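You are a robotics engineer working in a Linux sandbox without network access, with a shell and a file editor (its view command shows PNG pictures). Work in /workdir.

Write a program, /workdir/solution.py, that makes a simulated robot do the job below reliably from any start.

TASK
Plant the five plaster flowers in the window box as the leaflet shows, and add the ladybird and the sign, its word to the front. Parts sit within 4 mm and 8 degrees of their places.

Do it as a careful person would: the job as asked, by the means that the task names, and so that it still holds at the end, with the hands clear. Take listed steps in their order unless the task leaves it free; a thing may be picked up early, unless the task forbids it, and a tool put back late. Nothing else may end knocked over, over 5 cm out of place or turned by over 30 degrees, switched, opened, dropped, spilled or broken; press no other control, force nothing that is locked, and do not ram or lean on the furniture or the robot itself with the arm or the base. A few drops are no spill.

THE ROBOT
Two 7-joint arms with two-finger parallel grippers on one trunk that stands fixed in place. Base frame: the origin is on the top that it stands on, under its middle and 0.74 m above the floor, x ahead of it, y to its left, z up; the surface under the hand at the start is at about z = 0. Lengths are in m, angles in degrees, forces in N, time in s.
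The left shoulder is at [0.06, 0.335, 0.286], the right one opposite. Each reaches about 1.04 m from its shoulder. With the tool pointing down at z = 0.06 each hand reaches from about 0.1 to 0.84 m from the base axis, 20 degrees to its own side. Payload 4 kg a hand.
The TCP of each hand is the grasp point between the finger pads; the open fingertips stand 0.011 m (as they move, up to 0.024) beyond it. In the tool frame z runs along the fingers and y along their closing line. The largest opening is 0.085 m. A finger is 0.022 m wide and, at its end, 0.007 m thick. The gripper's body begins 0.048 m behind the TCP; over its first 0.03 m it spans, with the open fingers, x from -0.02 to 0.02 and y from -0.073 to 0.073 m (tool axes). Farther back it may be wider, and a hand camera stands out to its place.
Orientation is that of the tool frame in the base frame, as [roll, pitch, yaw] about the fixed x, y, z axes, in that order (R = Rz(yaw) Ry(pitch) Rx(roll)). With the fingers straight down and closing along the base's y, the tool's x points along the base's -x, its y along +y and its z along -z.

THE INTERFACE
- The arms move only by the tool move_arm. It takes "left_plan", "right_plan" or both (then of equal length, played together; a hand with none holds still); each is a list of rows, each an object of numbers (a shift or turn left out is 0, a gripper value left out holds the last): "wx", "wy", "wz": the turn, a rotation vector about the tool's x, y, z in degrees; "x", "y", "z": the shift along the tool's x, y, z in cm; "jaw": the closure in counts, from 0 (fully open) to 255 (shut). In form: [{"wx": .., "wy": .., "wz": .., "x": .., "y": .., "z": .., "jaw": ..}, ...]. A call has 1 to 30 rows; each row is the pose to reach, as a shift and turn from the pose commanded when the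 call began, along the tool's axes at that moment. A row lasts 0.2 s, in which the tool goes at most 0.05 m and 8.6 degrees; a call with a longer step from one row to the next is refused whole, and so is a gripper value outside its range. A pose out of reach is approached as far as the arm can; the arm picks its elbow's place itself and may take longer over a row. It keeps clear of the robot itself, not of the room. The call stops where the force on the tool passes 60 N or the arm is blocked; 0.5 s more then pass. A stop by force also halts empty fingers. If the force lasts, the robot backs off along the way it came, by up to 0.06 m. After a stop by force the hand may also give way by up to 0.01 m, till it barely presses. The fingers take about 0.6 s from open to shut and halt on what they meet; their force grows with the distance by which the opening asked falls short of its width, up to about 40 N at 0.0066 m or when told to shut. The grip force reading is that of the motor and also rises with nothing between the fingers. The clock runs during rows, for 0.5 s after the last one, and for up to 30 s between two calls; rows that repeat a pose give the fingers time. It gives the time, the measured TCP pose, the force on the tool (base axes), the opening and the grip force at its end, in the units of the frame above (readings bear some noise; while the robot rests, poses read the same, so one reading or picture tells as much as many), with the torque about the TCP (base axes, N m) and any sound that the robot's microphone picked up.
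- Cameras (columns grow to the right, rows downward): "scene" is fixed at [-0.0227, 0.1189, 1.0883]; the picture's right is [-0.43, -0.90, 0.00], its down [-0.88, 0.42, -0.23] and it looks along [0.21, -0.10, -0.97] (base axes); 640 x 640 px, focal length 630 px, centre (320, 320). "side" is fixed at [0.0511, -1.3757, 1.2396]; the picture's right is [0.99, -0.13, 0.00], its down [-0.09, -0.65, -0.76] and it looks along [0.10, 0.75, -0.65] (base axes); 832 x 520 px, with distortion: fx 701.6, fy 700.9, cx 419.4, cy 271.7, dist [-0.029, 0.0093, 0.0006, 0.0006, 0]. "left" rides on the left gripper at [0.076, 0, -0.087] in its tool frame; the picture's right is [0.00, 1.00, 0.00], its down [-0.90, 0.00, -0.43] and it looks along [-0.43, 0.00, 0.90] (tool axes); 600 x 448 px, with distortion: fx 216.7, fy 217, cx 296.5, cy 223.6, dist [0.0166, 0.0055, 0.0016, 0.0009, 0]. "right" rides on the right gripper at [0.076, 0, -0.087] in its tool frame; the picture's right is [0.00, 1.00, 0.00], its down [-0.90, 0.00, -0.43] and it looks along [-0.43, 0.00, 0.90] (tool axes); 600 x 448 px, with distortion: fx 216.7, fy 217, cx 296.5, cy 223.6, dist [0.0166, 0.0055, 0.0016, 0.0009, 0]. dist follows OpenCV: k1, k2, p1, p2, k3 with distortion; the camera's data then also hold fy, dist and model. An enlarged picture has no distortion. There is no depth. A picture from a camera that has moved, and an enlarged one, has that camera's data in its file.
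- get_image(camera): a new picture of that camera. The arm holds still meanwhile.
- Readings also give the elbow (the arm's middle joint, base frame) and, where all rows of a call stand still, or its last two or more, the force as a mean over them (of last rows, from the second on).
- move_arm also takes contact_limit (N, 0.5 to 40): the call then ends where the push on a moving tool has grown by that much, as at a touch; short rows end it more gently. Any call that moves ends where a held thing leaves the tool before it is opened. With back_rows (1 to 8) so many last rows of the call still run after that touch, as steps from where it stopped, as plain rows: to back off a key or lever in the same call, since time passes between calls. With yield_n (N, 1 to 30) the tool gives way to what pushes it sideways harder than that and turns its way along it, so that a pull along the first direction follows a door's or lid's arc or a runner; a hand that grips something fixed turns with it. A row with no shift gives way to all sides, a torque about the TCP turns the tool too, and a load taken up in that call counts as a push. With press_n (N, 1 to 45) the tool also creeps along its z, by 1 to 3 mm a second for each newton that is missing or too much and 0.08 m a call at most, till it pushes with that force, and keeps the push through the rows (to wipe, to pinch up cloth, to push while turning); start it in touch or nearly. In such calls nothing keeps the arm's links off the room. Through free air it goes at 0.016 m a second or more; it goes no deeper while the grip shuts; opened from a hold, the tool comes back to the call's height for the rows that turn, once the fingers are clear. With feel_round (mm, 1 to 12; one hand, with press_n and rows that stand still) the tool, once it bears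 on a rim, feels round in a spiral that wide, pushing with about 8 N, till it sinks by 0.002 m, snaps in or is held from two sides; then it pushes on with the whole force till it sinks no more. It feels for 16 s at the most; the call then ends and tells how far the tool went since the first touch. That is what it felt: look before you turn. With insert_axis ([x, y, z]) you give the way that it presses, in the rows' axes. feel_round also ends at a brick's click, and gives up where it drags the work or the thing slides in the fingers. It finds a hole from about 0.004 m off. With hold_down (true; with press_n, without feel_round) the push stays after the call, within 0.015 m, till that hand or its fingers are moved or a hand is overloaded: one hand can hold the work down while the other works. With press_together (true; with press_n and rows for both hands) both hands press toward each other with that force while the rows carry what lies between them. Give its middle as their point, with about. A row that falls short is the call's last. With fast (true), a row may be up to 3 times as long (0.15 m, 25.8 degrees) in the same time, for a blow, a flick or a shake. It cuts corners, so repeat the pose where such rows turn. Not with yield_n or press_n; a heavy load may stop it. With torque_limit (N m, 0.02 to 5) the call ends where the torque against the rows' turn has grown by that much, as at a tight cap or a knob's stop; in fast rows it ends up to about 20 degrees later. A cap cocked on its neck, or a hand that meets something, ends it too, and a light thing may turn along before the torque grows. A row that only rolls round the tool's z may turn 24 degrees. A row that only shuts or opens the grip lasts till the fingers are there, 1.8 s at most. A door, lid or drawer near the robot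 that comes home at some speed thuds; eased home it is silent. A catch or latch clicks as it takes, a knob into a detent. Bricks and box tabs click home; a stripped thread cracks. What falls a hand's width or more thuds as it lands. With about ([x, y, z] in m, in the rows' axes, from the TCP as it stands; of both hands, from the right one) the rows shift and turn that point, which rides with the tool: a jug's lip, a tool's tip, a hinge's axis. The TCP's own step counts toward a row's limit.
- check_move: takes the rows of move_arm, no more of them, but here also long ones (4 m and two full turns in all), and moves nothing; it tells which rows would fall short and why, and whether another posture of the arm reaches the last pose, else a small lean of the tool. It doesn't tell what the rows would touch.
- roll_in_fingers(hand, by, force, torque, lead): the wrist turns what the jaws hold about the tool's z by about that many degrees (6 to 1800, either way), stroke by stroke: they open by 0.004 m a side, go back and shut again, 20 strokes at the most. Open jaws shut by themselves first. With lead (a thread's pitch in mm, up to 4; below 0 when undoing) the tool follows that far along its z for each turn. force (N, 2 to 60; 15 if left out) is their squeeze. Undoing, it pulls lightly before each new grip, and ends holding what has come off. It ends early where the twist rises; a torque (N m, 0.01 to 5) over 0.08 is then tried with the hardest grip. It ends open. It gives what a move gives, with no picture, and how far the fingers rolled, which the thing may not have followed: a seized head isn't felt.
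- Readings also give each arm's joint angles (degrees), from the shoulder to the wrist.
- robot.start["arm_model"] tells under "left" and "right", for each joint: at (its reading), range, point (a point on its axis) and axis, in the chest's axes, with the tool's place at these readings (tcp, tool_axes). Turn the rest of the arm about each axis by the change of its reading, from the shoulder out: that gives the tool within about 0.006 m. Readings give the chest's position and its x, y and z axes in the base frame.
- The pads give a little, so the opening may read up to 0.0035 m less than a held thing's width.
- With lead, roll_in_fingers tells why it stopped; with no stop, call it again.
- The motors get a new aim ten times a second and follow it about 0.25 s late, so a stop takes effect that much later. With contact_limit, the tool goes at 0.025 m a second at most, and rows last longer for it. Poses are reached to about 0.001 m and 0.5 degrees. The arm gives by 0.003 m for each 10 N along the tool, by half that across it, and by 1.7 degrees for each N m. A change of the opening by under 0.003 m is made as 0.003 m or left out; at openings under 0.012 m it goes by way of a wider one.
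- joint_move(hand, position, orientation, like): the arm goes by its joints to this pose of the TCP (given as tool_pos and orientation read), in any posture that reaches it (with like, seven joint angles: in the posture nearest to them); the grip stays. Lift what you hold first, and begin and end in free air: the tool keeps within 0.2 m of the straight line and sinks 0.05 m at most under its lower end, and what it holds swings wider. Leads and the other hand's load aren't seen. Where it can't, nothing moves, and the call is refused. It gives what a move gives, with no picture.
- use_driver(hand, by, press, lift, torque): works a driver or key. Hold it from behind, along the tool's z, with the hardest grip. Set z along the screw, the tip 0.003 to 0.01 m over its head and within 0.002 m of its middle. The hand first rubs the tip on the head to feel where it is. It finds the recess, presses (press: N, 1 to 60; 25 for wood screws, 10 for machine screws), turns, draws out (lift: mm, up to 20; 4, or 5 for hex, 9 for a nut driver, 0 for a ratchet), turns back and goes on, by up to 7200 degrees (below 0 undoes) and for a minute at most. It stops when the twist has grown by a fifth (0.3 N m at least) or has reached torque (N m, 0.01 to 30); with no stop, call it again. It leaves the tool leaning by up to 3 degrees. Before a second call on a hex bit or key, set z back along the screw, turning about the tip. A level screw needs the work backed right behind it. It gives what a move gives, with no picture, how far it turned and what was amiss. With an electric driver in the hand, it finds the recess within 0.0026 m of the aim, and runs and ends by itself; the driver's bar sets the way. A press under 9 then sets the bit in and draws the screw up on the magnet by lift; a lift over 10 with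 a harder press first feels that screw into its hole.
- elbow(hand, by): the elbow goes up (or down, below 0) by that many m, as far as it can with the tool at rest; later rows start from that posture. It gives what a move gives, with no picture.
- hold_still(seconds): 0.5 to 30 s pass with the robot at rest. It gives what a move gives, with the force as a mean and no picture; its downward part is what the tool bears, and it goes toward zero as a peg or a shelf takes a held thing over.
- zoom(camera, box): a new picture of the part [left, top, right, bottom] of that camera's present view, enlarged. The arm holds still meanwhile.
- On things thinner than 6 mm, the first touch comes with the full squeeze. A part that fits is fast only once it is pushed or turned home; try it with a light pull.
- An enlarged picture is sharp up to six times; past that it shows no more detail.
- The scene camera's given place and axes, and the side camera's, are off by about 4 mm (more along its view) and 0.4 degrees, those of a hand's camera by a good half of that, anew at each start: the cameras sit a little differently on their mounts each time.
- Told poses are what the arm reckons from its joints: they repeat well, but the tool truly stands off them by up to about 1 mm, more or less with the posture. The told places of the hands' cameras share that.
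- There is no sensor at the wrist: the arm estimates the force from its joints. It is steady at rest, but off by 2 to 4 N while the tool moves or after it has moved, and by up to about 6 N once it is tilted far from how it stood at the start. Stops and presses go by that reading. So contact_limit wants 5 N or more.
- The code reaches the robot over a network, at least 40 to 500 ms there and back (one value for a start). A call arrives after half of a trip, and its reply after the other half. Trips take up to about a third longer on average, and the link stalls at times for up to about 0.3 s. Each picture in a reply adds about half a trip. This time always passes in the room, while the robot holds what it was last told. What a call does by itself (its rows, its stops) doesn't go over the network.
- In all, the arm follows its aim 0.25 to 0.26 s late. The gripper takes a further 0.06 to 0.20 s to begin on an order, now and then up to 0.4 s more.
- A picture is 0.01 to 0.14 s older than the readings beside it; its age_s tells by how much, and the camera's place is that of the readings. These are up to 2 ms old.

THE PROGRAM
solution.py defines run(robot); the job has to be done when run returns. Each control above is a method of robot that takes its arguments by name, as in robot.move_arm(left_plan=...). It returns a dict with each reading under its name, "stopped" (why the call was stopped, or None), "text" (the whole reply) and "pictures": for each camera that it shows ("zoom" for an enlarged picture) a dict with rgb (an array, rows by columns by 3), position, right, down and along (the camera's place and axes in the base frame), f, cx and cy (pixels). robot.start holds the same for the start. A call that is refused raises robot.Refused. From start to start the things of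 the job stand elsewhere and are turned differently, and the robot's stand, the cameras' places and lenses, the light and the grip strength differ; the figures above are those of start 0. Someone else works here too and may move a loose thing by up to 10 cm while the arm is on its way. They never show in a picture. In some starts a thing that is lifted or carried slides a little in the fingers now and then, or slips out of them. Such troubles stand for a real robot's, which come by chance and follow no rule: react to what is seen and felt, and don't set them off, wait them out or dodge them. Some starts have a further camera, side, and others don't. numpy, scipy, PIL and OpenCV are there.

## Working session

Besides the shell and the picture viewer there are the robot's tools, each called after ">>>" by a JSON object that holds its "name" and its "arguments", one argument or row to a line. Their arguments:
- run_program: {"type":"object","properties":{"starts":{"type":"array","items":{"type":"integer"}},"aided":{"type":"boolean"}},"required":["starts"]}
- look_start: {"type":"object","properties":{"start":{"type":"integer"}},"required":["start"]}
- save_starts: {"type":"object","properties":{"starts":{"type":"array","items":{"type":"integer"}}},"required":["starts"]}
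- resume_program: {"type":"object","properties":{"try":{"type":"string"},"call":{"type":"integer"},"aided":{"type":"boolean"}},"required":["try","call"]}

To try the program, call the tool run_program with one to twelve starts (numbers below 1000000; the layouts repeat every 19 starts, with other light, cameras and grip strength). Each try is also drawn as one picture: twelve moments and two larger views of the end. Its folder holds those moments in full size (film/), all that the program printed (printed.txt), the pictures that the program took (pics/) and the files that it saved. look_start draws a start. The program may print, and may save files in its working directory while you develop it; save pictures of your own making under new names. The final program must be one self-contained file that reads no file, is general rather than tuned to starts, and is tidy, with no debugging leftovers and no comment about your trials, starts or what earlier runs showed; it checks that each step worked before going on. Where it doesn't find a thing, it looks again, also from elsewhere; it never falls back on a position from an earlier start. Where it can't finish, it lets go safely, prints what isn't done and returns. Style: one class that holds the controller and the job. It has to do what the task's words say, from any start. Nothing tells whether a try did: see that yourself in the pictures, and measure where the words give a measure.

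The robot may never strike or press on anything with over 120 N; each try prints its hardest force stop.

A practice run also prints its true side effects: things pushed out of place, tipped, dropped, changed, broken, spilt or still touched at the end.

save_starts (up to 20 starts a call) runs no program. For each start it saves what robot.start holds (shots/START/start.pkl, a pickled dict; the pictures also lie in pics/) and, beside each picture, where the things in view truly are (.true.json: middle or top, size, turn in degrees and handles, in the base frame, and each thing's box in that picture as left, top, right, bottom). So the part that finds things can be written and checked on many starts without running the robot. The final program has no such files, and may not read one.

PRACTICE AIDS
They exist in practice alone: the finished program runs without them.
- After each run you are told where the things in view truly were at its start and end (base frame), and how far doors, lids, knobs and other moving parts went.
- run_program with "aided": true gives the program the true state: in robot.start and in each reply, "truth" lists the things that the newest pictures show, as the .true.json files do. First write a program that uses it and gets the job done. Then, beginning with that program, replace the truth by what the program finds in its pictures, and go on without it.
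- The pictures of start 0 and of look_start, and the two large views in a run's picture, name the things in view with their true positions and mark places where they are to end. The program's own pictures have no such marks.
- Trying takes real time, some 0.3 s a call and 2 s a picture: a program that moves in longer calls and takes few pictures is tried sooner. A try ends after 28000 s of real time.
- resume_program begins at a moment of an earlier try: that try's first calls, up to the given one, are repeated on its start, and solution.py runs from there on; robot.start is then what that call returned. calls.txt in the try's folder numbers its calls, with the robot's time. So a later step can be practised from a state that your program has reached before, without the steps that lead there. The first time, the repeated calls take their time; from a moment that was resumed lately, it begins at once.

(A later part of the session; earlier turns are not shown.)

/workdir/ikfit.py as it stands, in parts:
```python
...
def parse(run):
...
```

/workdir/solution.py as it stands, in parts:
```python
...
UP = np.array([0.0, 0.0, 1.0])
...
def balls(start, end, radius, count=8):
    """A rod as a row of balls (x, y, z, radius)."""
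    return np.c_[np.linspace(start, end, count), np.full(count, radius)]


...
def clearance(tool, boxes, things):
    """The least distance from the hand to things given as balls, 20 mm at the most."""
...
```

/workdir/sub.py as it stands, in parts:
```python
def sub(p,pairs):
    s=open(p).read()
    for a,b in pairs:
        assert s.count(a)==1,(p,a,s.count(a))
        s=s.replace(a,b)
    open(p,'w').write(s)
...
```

```bash
cd /workdir && awk '$1>=590 && $1<=760' runs/041_start19/log.txt | grep -v -E "^ +[0-9]+ +[0-9.]+ +(mv|jm|jaw|feel) " | cut -c1-190 | head -70; tail -1 runs/041_start19/log.txt
```

```text
 590 1231.7 measure blue star True [137.8 -159.2 0.0 y25.3 lean0.0] (0.7 -1.5 0.0 | 0.0 0.0 0.2) [1.0, 1.0, 1.0, 1.0]
 596 1244.8 ===== blue star x 60 cpu 90
 598 1244.8 scan left [] missing ['blue star']
 600 1244.8 scan scene [] missing ['blue star']
 602 1244.8 scan side [] missing ['blue star']
 606 1252.4 scan scene [] missing ['blue star']
 608 1252.4 scan side [] missing ['blue star']
 610 1259.7 scan right [] missing ['blue star']
 613 1265.4 scan right [] missing ['blue star']
 616 1280.7 scan right ['blue star[152.9 -144.3 -0.0 y26.1 lean0.0]'] missing []
 616 1280.7 plan 0.13 ('left', '[154.7 -142.5 29.8 y-45.9 lean0.0]', 'w 38 tight 0.00')
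 620 1292.9 measure blue star False [152.9 -144.3 -0.0 y26.1 lean0.0] (0.0 0.0 0.0 | 0.0 0.0 -0.0) [0.42, 0.3, 0.29, 0.33]
 620 1292.9 ** blue star: it is not where it was
 622 1292.9 scan left [] missing ['blue star']
 623 1292.9 scan scene [] missing ['blue star']
 625 1292.9 scan side [] missing ['blue star']
 629 1301.0 scan scene [] missing ['blue star']
 631 1301.0 scan side [] missing ['blue star']
 633 1308.4 scan right [] missing ['blue star']
 636 1314.0 scan right [] missing ['blue star']
 639 1329.3 scan right ['blue star[152.9 -144.0 -0.0 y26.1 lean0.0]'] missing []
 639 1329.3 plan 0.13 ('left', '[155.2 -145.2 29.8 y-117.9 lean0.0]', 'w 38 tight 0.00')
 643 1341.6 measure blue star False [152.9 -144.0 -0.0 y26.1 lean0.0] (0.0 0.0 0.0 | 0.0 0.0 -0.0) [0.25, 0.25, 0.11, 0.2]
 643 1341.6 ** blue star: it is not where it was
 645 1341.6 scan left [] missing ['blue star']
 646 1341.6 scan scene [] missing ['blue star']
 648 1341.6 scan side [] missing ['blue star']
 652 1349.5 scan scene [] missing ['blue star']
 654 1349.5 scan side [] missing ['blue star']
 656 1356.8 scan right [] missing ['blue star']
 659 1362.5 scan right [] missing ['blue star']
 662 1377.8 scan right ['blue star[152.8 -144.4 -0.0 y26.0 lean0.0]'] missing []
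 662 1377.8 plan 0.13 ('left', '[152.4 -146.9 29.8 y-10.0 lean0.0]', 'w 38 tight 0.00')
 666 1390.0 measure blue star False [152.8 -144.4 -0.0 y26.0 lean0.0] (0.0 0.0 0.0 | 0.0 0.0 0.0) [0.46, 0.42, 0.43, 0.41]
 666 1390.0 ** blue star: it is not where it was
 668 1390.0 scan left [] missing ['blue star']
 669 1390.0 scan scene [] missing ['blue star']
 671 1390.0 scan side [] missing ['blue star']
 675 1398.1 scan scene [] missing ['blue star']
 677 1398.1 scan side [] missing ['blue star']
 679 1405.4 scan right [] missing ['blue star']
 682 1411.1 scan right [] missing ['blue star']
 685 1426.3 scan right ['blue star[152.8 -144.3 -0.0 y26.0 lean0.0]'] missing []
 685 1426.3 plan 0.13 ('left', '[150.3 -144.6 29.8 y-82.0 lean0.0]', 'w 38 tight 0.00')
 689 1438.8 measure blue star False [152.8 -144.3 -0.0 y26.0 lean0.0] (0.0 0.0 0.0 | 0.0 0.0 0.0) [0.23, 0.22, 0.22, 0.27]
 689 1438.8 ** blue star: it is not where it was
 691 1438.8 scan left [] missing ['blue star']
 692 1438.8 scan scene [] missing ['blue star']
 694 1438.8 scan side [] missing ['blue star']
 698 1447.0 scan scene [] missing ['blue star']
 700 1447.0 scan side [] missing ['blue star']
 702 1454.2 scan right [] missing ['blue star']
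 705 1459.9 scan right [] missing ['blue star']
 708 1475.4 scan right ['blue star[152.8 -144.6 -0.0 y26.0 lean0.0]'] missing []
 708 1475.4 plan 0.15 ('left', '[151.7 -142.3 29.8 y-154.0 lean0.0]', 'w 38 tight 0.00')
 712 1488.9 measure blue star False [152.8 -144.6 -0.0 y26.0 lean0.0] (0.0 0.0 0.0 | 0.0 0.0 0.0) [0.25, 0.25, 0.21, 0.21]
 712 1488.9 ** blue star: it is not where it was
 714 1488.9 scan left [] missing ['blue star']
 715 1488.9 scan scene [] missing ['blue star']
 717 1488.9 scan side [] missing ['blue star']
 721 1498.0 scan scene [] missing ['blue star']
 723 1498.0 scan side [] missing ['blue star']
 725 1505.2 scan right [] missing ['blue star']
 728 1511.0 scan right [] missing ['blue star']
 731 1526.1 scan right ['blue star[152.9 -144.0 -0.0 y26.0 lean0.0]'] missing []
 731 1526.1 plan 0.16 ('left', '[151.8 -141.7 29.8 y26.0 lean0.0]', 'w 38 tight 0.00')
 735 1540.3 measure blue star True [152.8 -145.3 -0.0 y24.7 lean0.0] (-0.6 -1.1 0.0 | 0.0 0.0 -1.3) [0.72, 0.72, 0.65, 0.72]
 740 1549.5 plan 0.03 ('left', '[345.1 -112.7 148.8 y59.4 lean0.3]', 'w 41 tight 0.00')
 744 1554.1 loose blue star
 744 1554.1 load (-5.0 1.0 5.4 | 0.2 28.2 -1.0) tool axes (-7.2 0.9 5.7 | -0.2 28.2 -1.0) [0.45, 0.46, 0.55, 0.48, 0.38, 0.84, 0.83, 0.83]
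 887 1810.7 ** The window box is planted.
```

```bash
cd /workdir && md5sum final_040.py && cp final_040.py solution.py && md5sum solution.py && wc -l solution.py && ls && diff -r src_040 src | head -300
```

```text
791baabc54cf51693cbf96bccc523f65  final_040.py
791baabc54cf51693cbf96bccc523f65  solution.py
1697 solution.py
a1.py
a2.py
a3.py
a4.py
a5.py
a6.py
a7.py
b1.py
b2.py
build.py
cal.pkl
cal14.pkl
cases020.pkl
cases024.pkl
cases025.pkl
cases027.pkl
ck.py
e1.py
e2.py
e3.py
e4.py
e5.py
e6.py
e7.py
e8.py
f1.txt
f2.txt
fake.py
final_036.py
final_040.py
gf1.py
grid.py
h1.py
h2.py
h3.py
heads.pkl
hv.py
ikfit.py
k1.pkl
k1.py
k2.py
k3.py
k4.py
lady.pkl
lg.sh
lint.py
log.txt
m0.txt
m1.py
m1.txt
m10.py
m11.py
m12.py
m13.py
m14.py
m15.py
m16.py
m17.py
m18.py
m2.py
m3.py
m4.py
m5.py
m6.py
m7.py
m8.py
m9.py
mc1.pkl
mc1.py
mc1.txt
mc2.py
mc2_0.pkl
mc2_1.pkl
mc2r.py
mc3.py
mc3_0.pkl
mc3_1.pkl
mc4.pkl
mc4.py
mc5.py
mc6.py
mont.py
off.py
p1.py
p2.py
pics
plan.pkl
pr1.py
r1.py
r2.py
r4.py
r5.py
runs
shots
show.py
sl1.py
solution.py
src
src_020
src_025
src_027
src_028
src_029
src_030
src_031
src_033
src_034
src_036
src_037
src_038
src_040
st1.py
st2.py
st3.py
st4.py
st5.py
start0
sub.py
t.png
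t1.py
t2.py
t3.py
t4.py
tab.py
v
vis.py
x1.py
x2.py
x3.py
x4.py
x5.py
x6.py
x7.py
xlib.py
diff -r src_040/d_arm.py src/d_arm.py
130c130
<     """A way to hold a part: pose is the tool's frame in the part's."""
---
>     """A way to hold a part: pose is the tool's frame in the part's. With a width of 0 the jaws stay shut."""
132c132
<                            boxes=hand_boxes(width + SPARE, carry(inv(pose), kind.shape.skin)))
---
>                            boxes=hand_boxes(width and width + SPARE, carry(inv(pose), kind.shape.skin)))
185a186,196
> 
> 
> def touches(kind, lies):
>     """All ways to set the shut fingertips on the top of a part, as grips."""
>     x, y, z = carry(lies, kind.shape.skin).T
>     highest = z > z.max() - 2 * MM
>     top = inv(lies) @ frame(x[highest].mean(), y[highest].mean(), z.max())
>     stances = [(0, 0), (0, 0.008), (0, -0.008)]
>     stances += [(side * lean, side * 0.011) for lean in (15, 30, 45) for side in (1, -1)]
>     return [make_grip(kind, top @ frame(yaw=yaw, roll=180) @ frame(pitch=lean) @ frame(aside, 0, -fingertip(0)), 0,
>                       abs(lean) / 15 + 100 * abs(aside)) for yaw in range(0, 360, 20) for lean, aside in stances]
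diff -r src_040/e_job.py src/e_job.py
212,213c212,213
<         tall = np.vstack([balls([0, 0, 0.1], [-0.15, 0, 0.7], 0.03, 30),
<                           balls(base * [1, -1, 1], base * [1, -1, 1] + 0.3 * UP, 0.06, 12),
---
>         mast = balls([0, 0, 0.1], [-0.15, 0, 0.7], 0.03, 30)
>         tall = np.vstack([mast, balls(base * [1, -1, 1], base * [1, -1, 1] + 0.3 * UP, 0.06, 12),
215c215
<         known = np.vstack([np.pad(np.vstack(skins), ((0, 0), (0, 1))), tall, balls(base, base + 0.3 * UP, 0.055, 15)])
---
>         known = np.vstack([np.pad(np.vstack(skins), ((0, 0), (0, 1))), mast, balls(base, base + 0.3 * UP, 0.055, 15)])
225,226c225,226
<         unknown = clearance(tool, boxes, around.others)
<         too_near = max(0.002 - least, -0.008 - unknown)    # what isn't known is mapped larger than it is
---
>         tall, unknown = clearance(tool, boxes, around.tall), clearance(tool, boxes, around.others)
>         too_near = max(0.002 - least, -0.006 - tall, -0.008 - unknown)    # these two are modelled larger than they are
229c229
<         return sum(4 * (1 - room / 0.02) ** 2 for room in (least, unknown))
---
>         return sum(4 * (1 - room / 0.02) ** 2 for room in (min(least, tall), unknown)) + 10 * (tall < 0.002)
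604,606c604,606
<     def fetch(self, route):
<         """Pick up the part that a route leads to."""
<         part, hand, before, on = route.part, route.hand, route.part.pose, route.part.on
---
>     def sight_part(self, route, part):
>         """Go and measure the part that a route leads to, and return the route to where it truly lies."""
>         before, on = part.pose, part.on
608,609c608,609
<         self.hand = hand
<         seen = self.measure(part, hand)
---
>         self.hand = route.hand
>         seen = self.measure(part, route.hand)
615c615,620
<         route = make_route(hand, route.grip, part.pose @ inv(before) @ route.place, route.depth, route.host)
---
>         return make_route(route.hand, route.grip, part.pose @ inv(before) @ route.place, route.depth, route.host)
> 
>     def fetch(self, route):
>         """Pick up the part that a route leads to."""
>         part, hand, on = route.part, route.hand, route.part.on
>         route = self.sight_part(route, part)
730c735
<         room = cKDTree(np.vstack([around.known, around.others])[:, :2]).query(spots[:, :2])[0]
---
>         room = cKDTree(np.vstack([around.known, around.tall, around.others])[:, :2]).query(spots[:, :2])[0]
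770a776,822
>     def drag_ends(self, part):
>         """The poses to which a part can be drawn over the table in a straight line, those with most room first."""
>         around, skin = self.surroundings(self.hand, [part]), carry(part.pose, part.kind.shape.skin)
>         things = np.vstack([around.known, around.tall, around.others])
>         things, ends = things[things[:, 2] < skin[:, 2].max() + 0.02], []
>         for yaw, length in product(range(0, 360, 15), (0.035, 0.06)):
>             (x, y, _), (along, across, _) = (carry(frame(yaw=-yaw), points).T for points in (skin, things[:, :3]))
>             beyond = np.max([along - x.max() - length - 0.005, across - y.max(), y.min() - across], 0) - things[:, 3]
>             if (beyond[along > x.mean()] > 0).all():
>                 shift = carry(frame(yaw=yaw), [length, 0, 0])
>                 room = (cdist((skin + shift)[::20, :2], things[:, :2]) - things[:, 3]).min(initial=0.05)
>                 ends.append((room - 0.1 * norm(skin.mean(0) + shift - [0.3, 0, 0]), frame(*shift) @ part.pose))
>         return [pose for _, pose in sorted(ends, key=lambda end: -end[0])]
> 
>     def plan_drag(self, part):
>         """The route to the top of a part, and the pose to which to draw it; None and None if there is no such way."""
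>         choices = touches(part.kind, part.pose)
>         starts = [start for hand in HANDS for start in self.routes(hand, choices, [part.pose], 0.005, part)
>                   if self.crowding(start) < np.inf]
>         for place in self.drag_ends(part):
>             ends = [end for hand in HANDS for end in self.routes(
>                 hand, [start.grip for start in starts if start.hand == hand], [place], 0.005, part)]
>             route = self.cheapest((start.grip.cost, [start, end]) for start, end in product(starts, ends)
>                                   if start.grip is end.grip and start.hand == end.hand)[1]
>             if route:
>                 return route, place
>         return None, None
> 
>     def drag(self, part):
>         """Draw a part out of a tight spot on the table, with the fingertips on its top. Tells whether it tried."""
>         route, place = self.plan_drag(part)
>         if not route:
>             return False
>         hand, shift = route.hand, place @ inv(part.pose)
>         route = self.sight_part(route, part)
>         self.jaws(hand, 0.002)
>         self.move(hand, route.entry)
>         self.play(hand, line(route.entry, raised(route.low, -0.005), 0.0015), contact_limit=6)
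>         pressed = raised(self.aims[hand], self.tools[hand][2, 3] - self.aims[hand][2, 3] - 0.002)
>         if abs(self.height(route)) < 0.004:
>             self.play(hand, [pressed] + line(pressed, shift @ pressed, 0.004), contact_limit=20)
>         else:
>             self.blunders.append(route.low)
>         self.lose(part)
>         self.withdraw(make_route(hand, route.grip, self.aims[hand] @ inv(route.grip.pose), 0.01, None))
>         return True
> 
785c837
<         if spares and self.make_room(spares[0]):
---
>         if spares and (self.make_room(spares[0]) or not spares[0].on and self.drag(spares[0])):
```

```bash
cd /workdir && rm -rf src_041 && cp -r src src_041 && rm -rf src && cp -r src_040 src && cat > pa.py <<'EOF'
from sub import sub
sub('src/e_job.py', [
("""        tall = np.vstack([balls([0, 0, 0.1], [-0.15, 0, 0.7], 0.03, 30),
                          balls(base * [1, -1, 1], base * [1, -1, 1] + 0.3 * UP, 0.06, 12),""",
"""        mast = balls([0, 0, 0.1], [-0.15, 0, 0.7], 0.03, 30)
        tall = np.vstack([mast, balls(base * [1, -1, 1], base * [1, -1, 1] + 0.3 * UP, 0.06, 12),"""),
("((0, 0), (0, 1))), tall, balls(base", "((0, 0), (0, 1))), mast, balls(base"),
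("""        unknown = clearance(tool, boxes, around.others)
        too_near = max(0.002 - least, -0.008 - unknown)    # what isn't known is mapped larger than it is""",
"""        tall, unknown = clearance(tool, boxes, around.tall), clearance(tool, boxes, around.others)
        too_near = max(0.002 - least, -0.006 - tall, -0.008 - unknown)    # these two are modelled larger than they are"""),
("for room in (least, unknown))", "for room in (min(least, tall), unknown)) + 10 * (tall < 0.002)"),
("cKDTree(np.vstack([around.known, around.others])", "cKDTree(np.vstack([around.known, around.tall, around.others])"),
])
EOF
python pa.py && python build.py && python lint.py; wc -l solution.py; diff final_040.py solution.py; grep -n "around\.\|\.known\|\.tall" solution.py; sed -n 200,262p src/e_job.py
```

```text
1697 lines
unused top ['run']
unused methods ['__init__']
no docstring ['frame', 'raised', 'heading', 'halfway', 'wrap', 'circle', 'oblong', 'make_head', 'make_stem', 'project', 'sample', 'other', 'arm_model', 'run', '__init__', 'note', 'angles', 'boxes', 'jaws', 'gripping', 'joint_move', 'park', 'missing', 'run']
1697 solution.py
1078,1079c1078,1079
<         tall = np.vstack([balls([0, 0, 0.1], [-0.15, 0, 0.7], 0.03, 30),
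<                           balls(base * [1, -1, 1], base * [1, -1, 1] + 0.3 * UP, 0.06, 12),
---
>         mast = balls([0, 0, 0.1], [-0.15, 0, 0.7], 0.03, 30)
>         tall = np.vstack([mast, balls(base * [1, -1, 1], base * [1, -1, 1] + 0.3 * UP, 0.06, 12),
1081c1081
<         known = np.vstack([np.pad(np.vstack(skins), ((0, 0), (0, 1))), tall, balls(base, base + 0.3 * UP, 0.055, 15)])
---
>         known = np.vstack([np.pad(np.vstack(skins), ((0, 0), (0, 1))), mast, balls(base, base + 0.3 * UP, 0.055, 15)])
1091,1092c1091,1092
<         unknown = clearance(tool, boxes, around.others)
<         too_near = max(0.002 - least, -0.008 - unknown)    # what isn't known is mapped larger than it is
---
>         tall, unknown = clearance(tool, boxes, around.tall), clearance(tool, boxes, around.others)
>         too_near = max(0.002 - least, -0.006 - tall, -0.008 - unknown)    # these two are modelled larger than they are
1095c1095
<         return sum(4 * (1 - room / 0.02) ** 2 for room in (least, unknown))
---
>         return sum(4 * (1 - room / 0.02) ** 2 for room in (min(least, tall), unknown)) + 10 * (tall < 0.002)
1596c1596
<         room = cKDTree(np.vstack([around.known, around.others])[:, :2]).query(spots[:, :2])[0]
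---
>         room = cKDTree(np.vstack([around.known, around.tall, around.others])[:, :2]).query(spots[:, :2])[0]
1087:        least = min(clearance(tool, boxes, around.known), 0.01 - farthest(tool, boxes[1:len(HAND)], -UP),
1088:                    (cdist(arm[:, :3], around.tall[:, :3]) - arm[:, 3:] - around.tall[:, 3]).min(),
1091:        tall, unknown = clearance(tool, boxes, around.tall), clearance(tool, boxes, around.others)
1596:        room = cKDTree(np.vstack([around.known, around.tall, around.others])[:, :2]).query(spots[:, :2])[0]
        aim = self.aims[route.hand]
        self.move(route.hand, raised(aim, max(0, route.entry[2, 3] - aim[2, 3])), step=0.012)
        self.move(route.hand, route.near)

    # ------------------------------------------------------------ planning

    def surroundings(self, hand, without=(), arm=None):
        """What a hand has to keep clear of, as balls: known things, tall things, and whatever else is there."""
        skins = [carry(thing.pose, thing.shape.skin) for thing in (self.planter, self.rack)] + [POST.skin]
        skins += [carry(part.pose, part.kind.shape.skin) for part in self.parts
                  if part.pose is not None and not any(part is spared for spared in (self.held, *without))]
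        base = self.models[hand].point[0] * [1, 1, 0]
        mast = balls([0, 0, 0.1], [-0.15, 0, 0.7], 0.03, 30)
        tall = np.vstack([mast, balls(base * [1, -1, 1], base * [1, -1, 1] + 0.3 * UP, 0.06, 12),
                          arm_balls(self.models[other(hand)], self.parking(other(hand))[1] if arm is None else arm)])
        known = np.vstack([np.pad(np.vstack(skins), ((0, 0), (0, 1))), mast, balls(base, base + 0.3 * UP, 0.055, 15)])
        return SimpleNamespace(known=known, tall=tall, others=np.pad(self.others, ((0, 0), (0, 1))))

    def tightness(self, hand, tool, boxes, around, posture):
        """The cost of coming near things: 0 with room to spare, TOUCHING or more where hand or arm would touch."""
        arm = arm_balls(self.models[hand], posture)[:16]
        least = min(clearance(tool, boxes, around.known), 0.01 - farthest(tool, boxes[1:len(HAND)], -UP),
                    (cdist(arm[:, :3], around.tall[:, :3]) - arm[:, 3:] - around.tall[:, 3]).min(),
                    *[wall - 0.005 - max(farthest(tool, boxes, way), (arm[:, :3] @ way + arm[:, 3]).max())
                      for wall, way in zip(self.walls, np.eye(3))])
        tall, unknown = clearance(tool, boxes, around.tall), clearance(tool, boxes, around.others)
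        too_near = max(0.002 - least, -0.006 - tall, -0.008 - unknown)    # these two are modelled larger than they are
        if too_near > 0:
            return TOUCHING + too_near / MM
        return sum(4 * (1 - room / 0.02) ** 2 for room in (min(least, tall), unknown)) + 10 * (tall < 0.002)

    def routes(self, hand, choices, places, depth, part=None, host=None):
        """The ways in which a hand can reach a part at one of the places, with one of the grips in choices."""
        found = [make_route(hand, grip, place, depth, host) for grip in choices for place in places
                 if place[2] @ grip.pose[:, 2] < -0.45]
        around = self.surroundings(hand, (part, host))
        for stop in ('high', 'near', 'low'):
            if not found:
                break
            goals = np.array([getattr(route, stop) for route in found])
            if stop == 'high':
                postures, costs = upright_posture(self.models[hand], goals)
                costs += abs(postures - self.angles(hand)).max(1) / 900
            else:
                postures, costs = follow(self.models[hand], [route.postures[-1] for route in found], goals)
            for route, posture, cost in zip(found, postures, costs):
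                route.postures.append(posture)
                route.cost, route.around = route.cost + cost, around
            found = [route for route in found if route.cost < np.inf]
        for route in found:
            route.cost += 2 * sum(close(route.low, low, 0.005, 7) for low in self.blunders) ** 2
        return found

    def crowding(self, route):
        """What the tightest spot of a route costs."""
        if route.crowding is None:
            (high, near, low), loaded = route.postures, route.grip.boxes
            bare, end = loaded[:len(HAND)], raised(route.low, early_release(route))
            route.crowding = 100 * (end[2, 3] - route.low[2, 3])
            worst = 0
            for tool, boxes, posture in [
                    (end, bare, low), (route.entry, bare, low), (halfway(end, route.entry), bare, low),
                    (route.near, loaded, near), (halfway(route.entry, route.near), loaded, near),
```

```bash
cd /workdir && rm -rf src_042 && cp -r src src_042 && cp solution.py final_042.py && md5sum solution.py && python -c "import ast;ast.parse(open('solution.py').read())" && grep -n "truth\|open(\|pickle\|imwrite" solution.py
```

```text
1e4a8bdb5afbd2684358d6c41fc136f2  solution.py
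```

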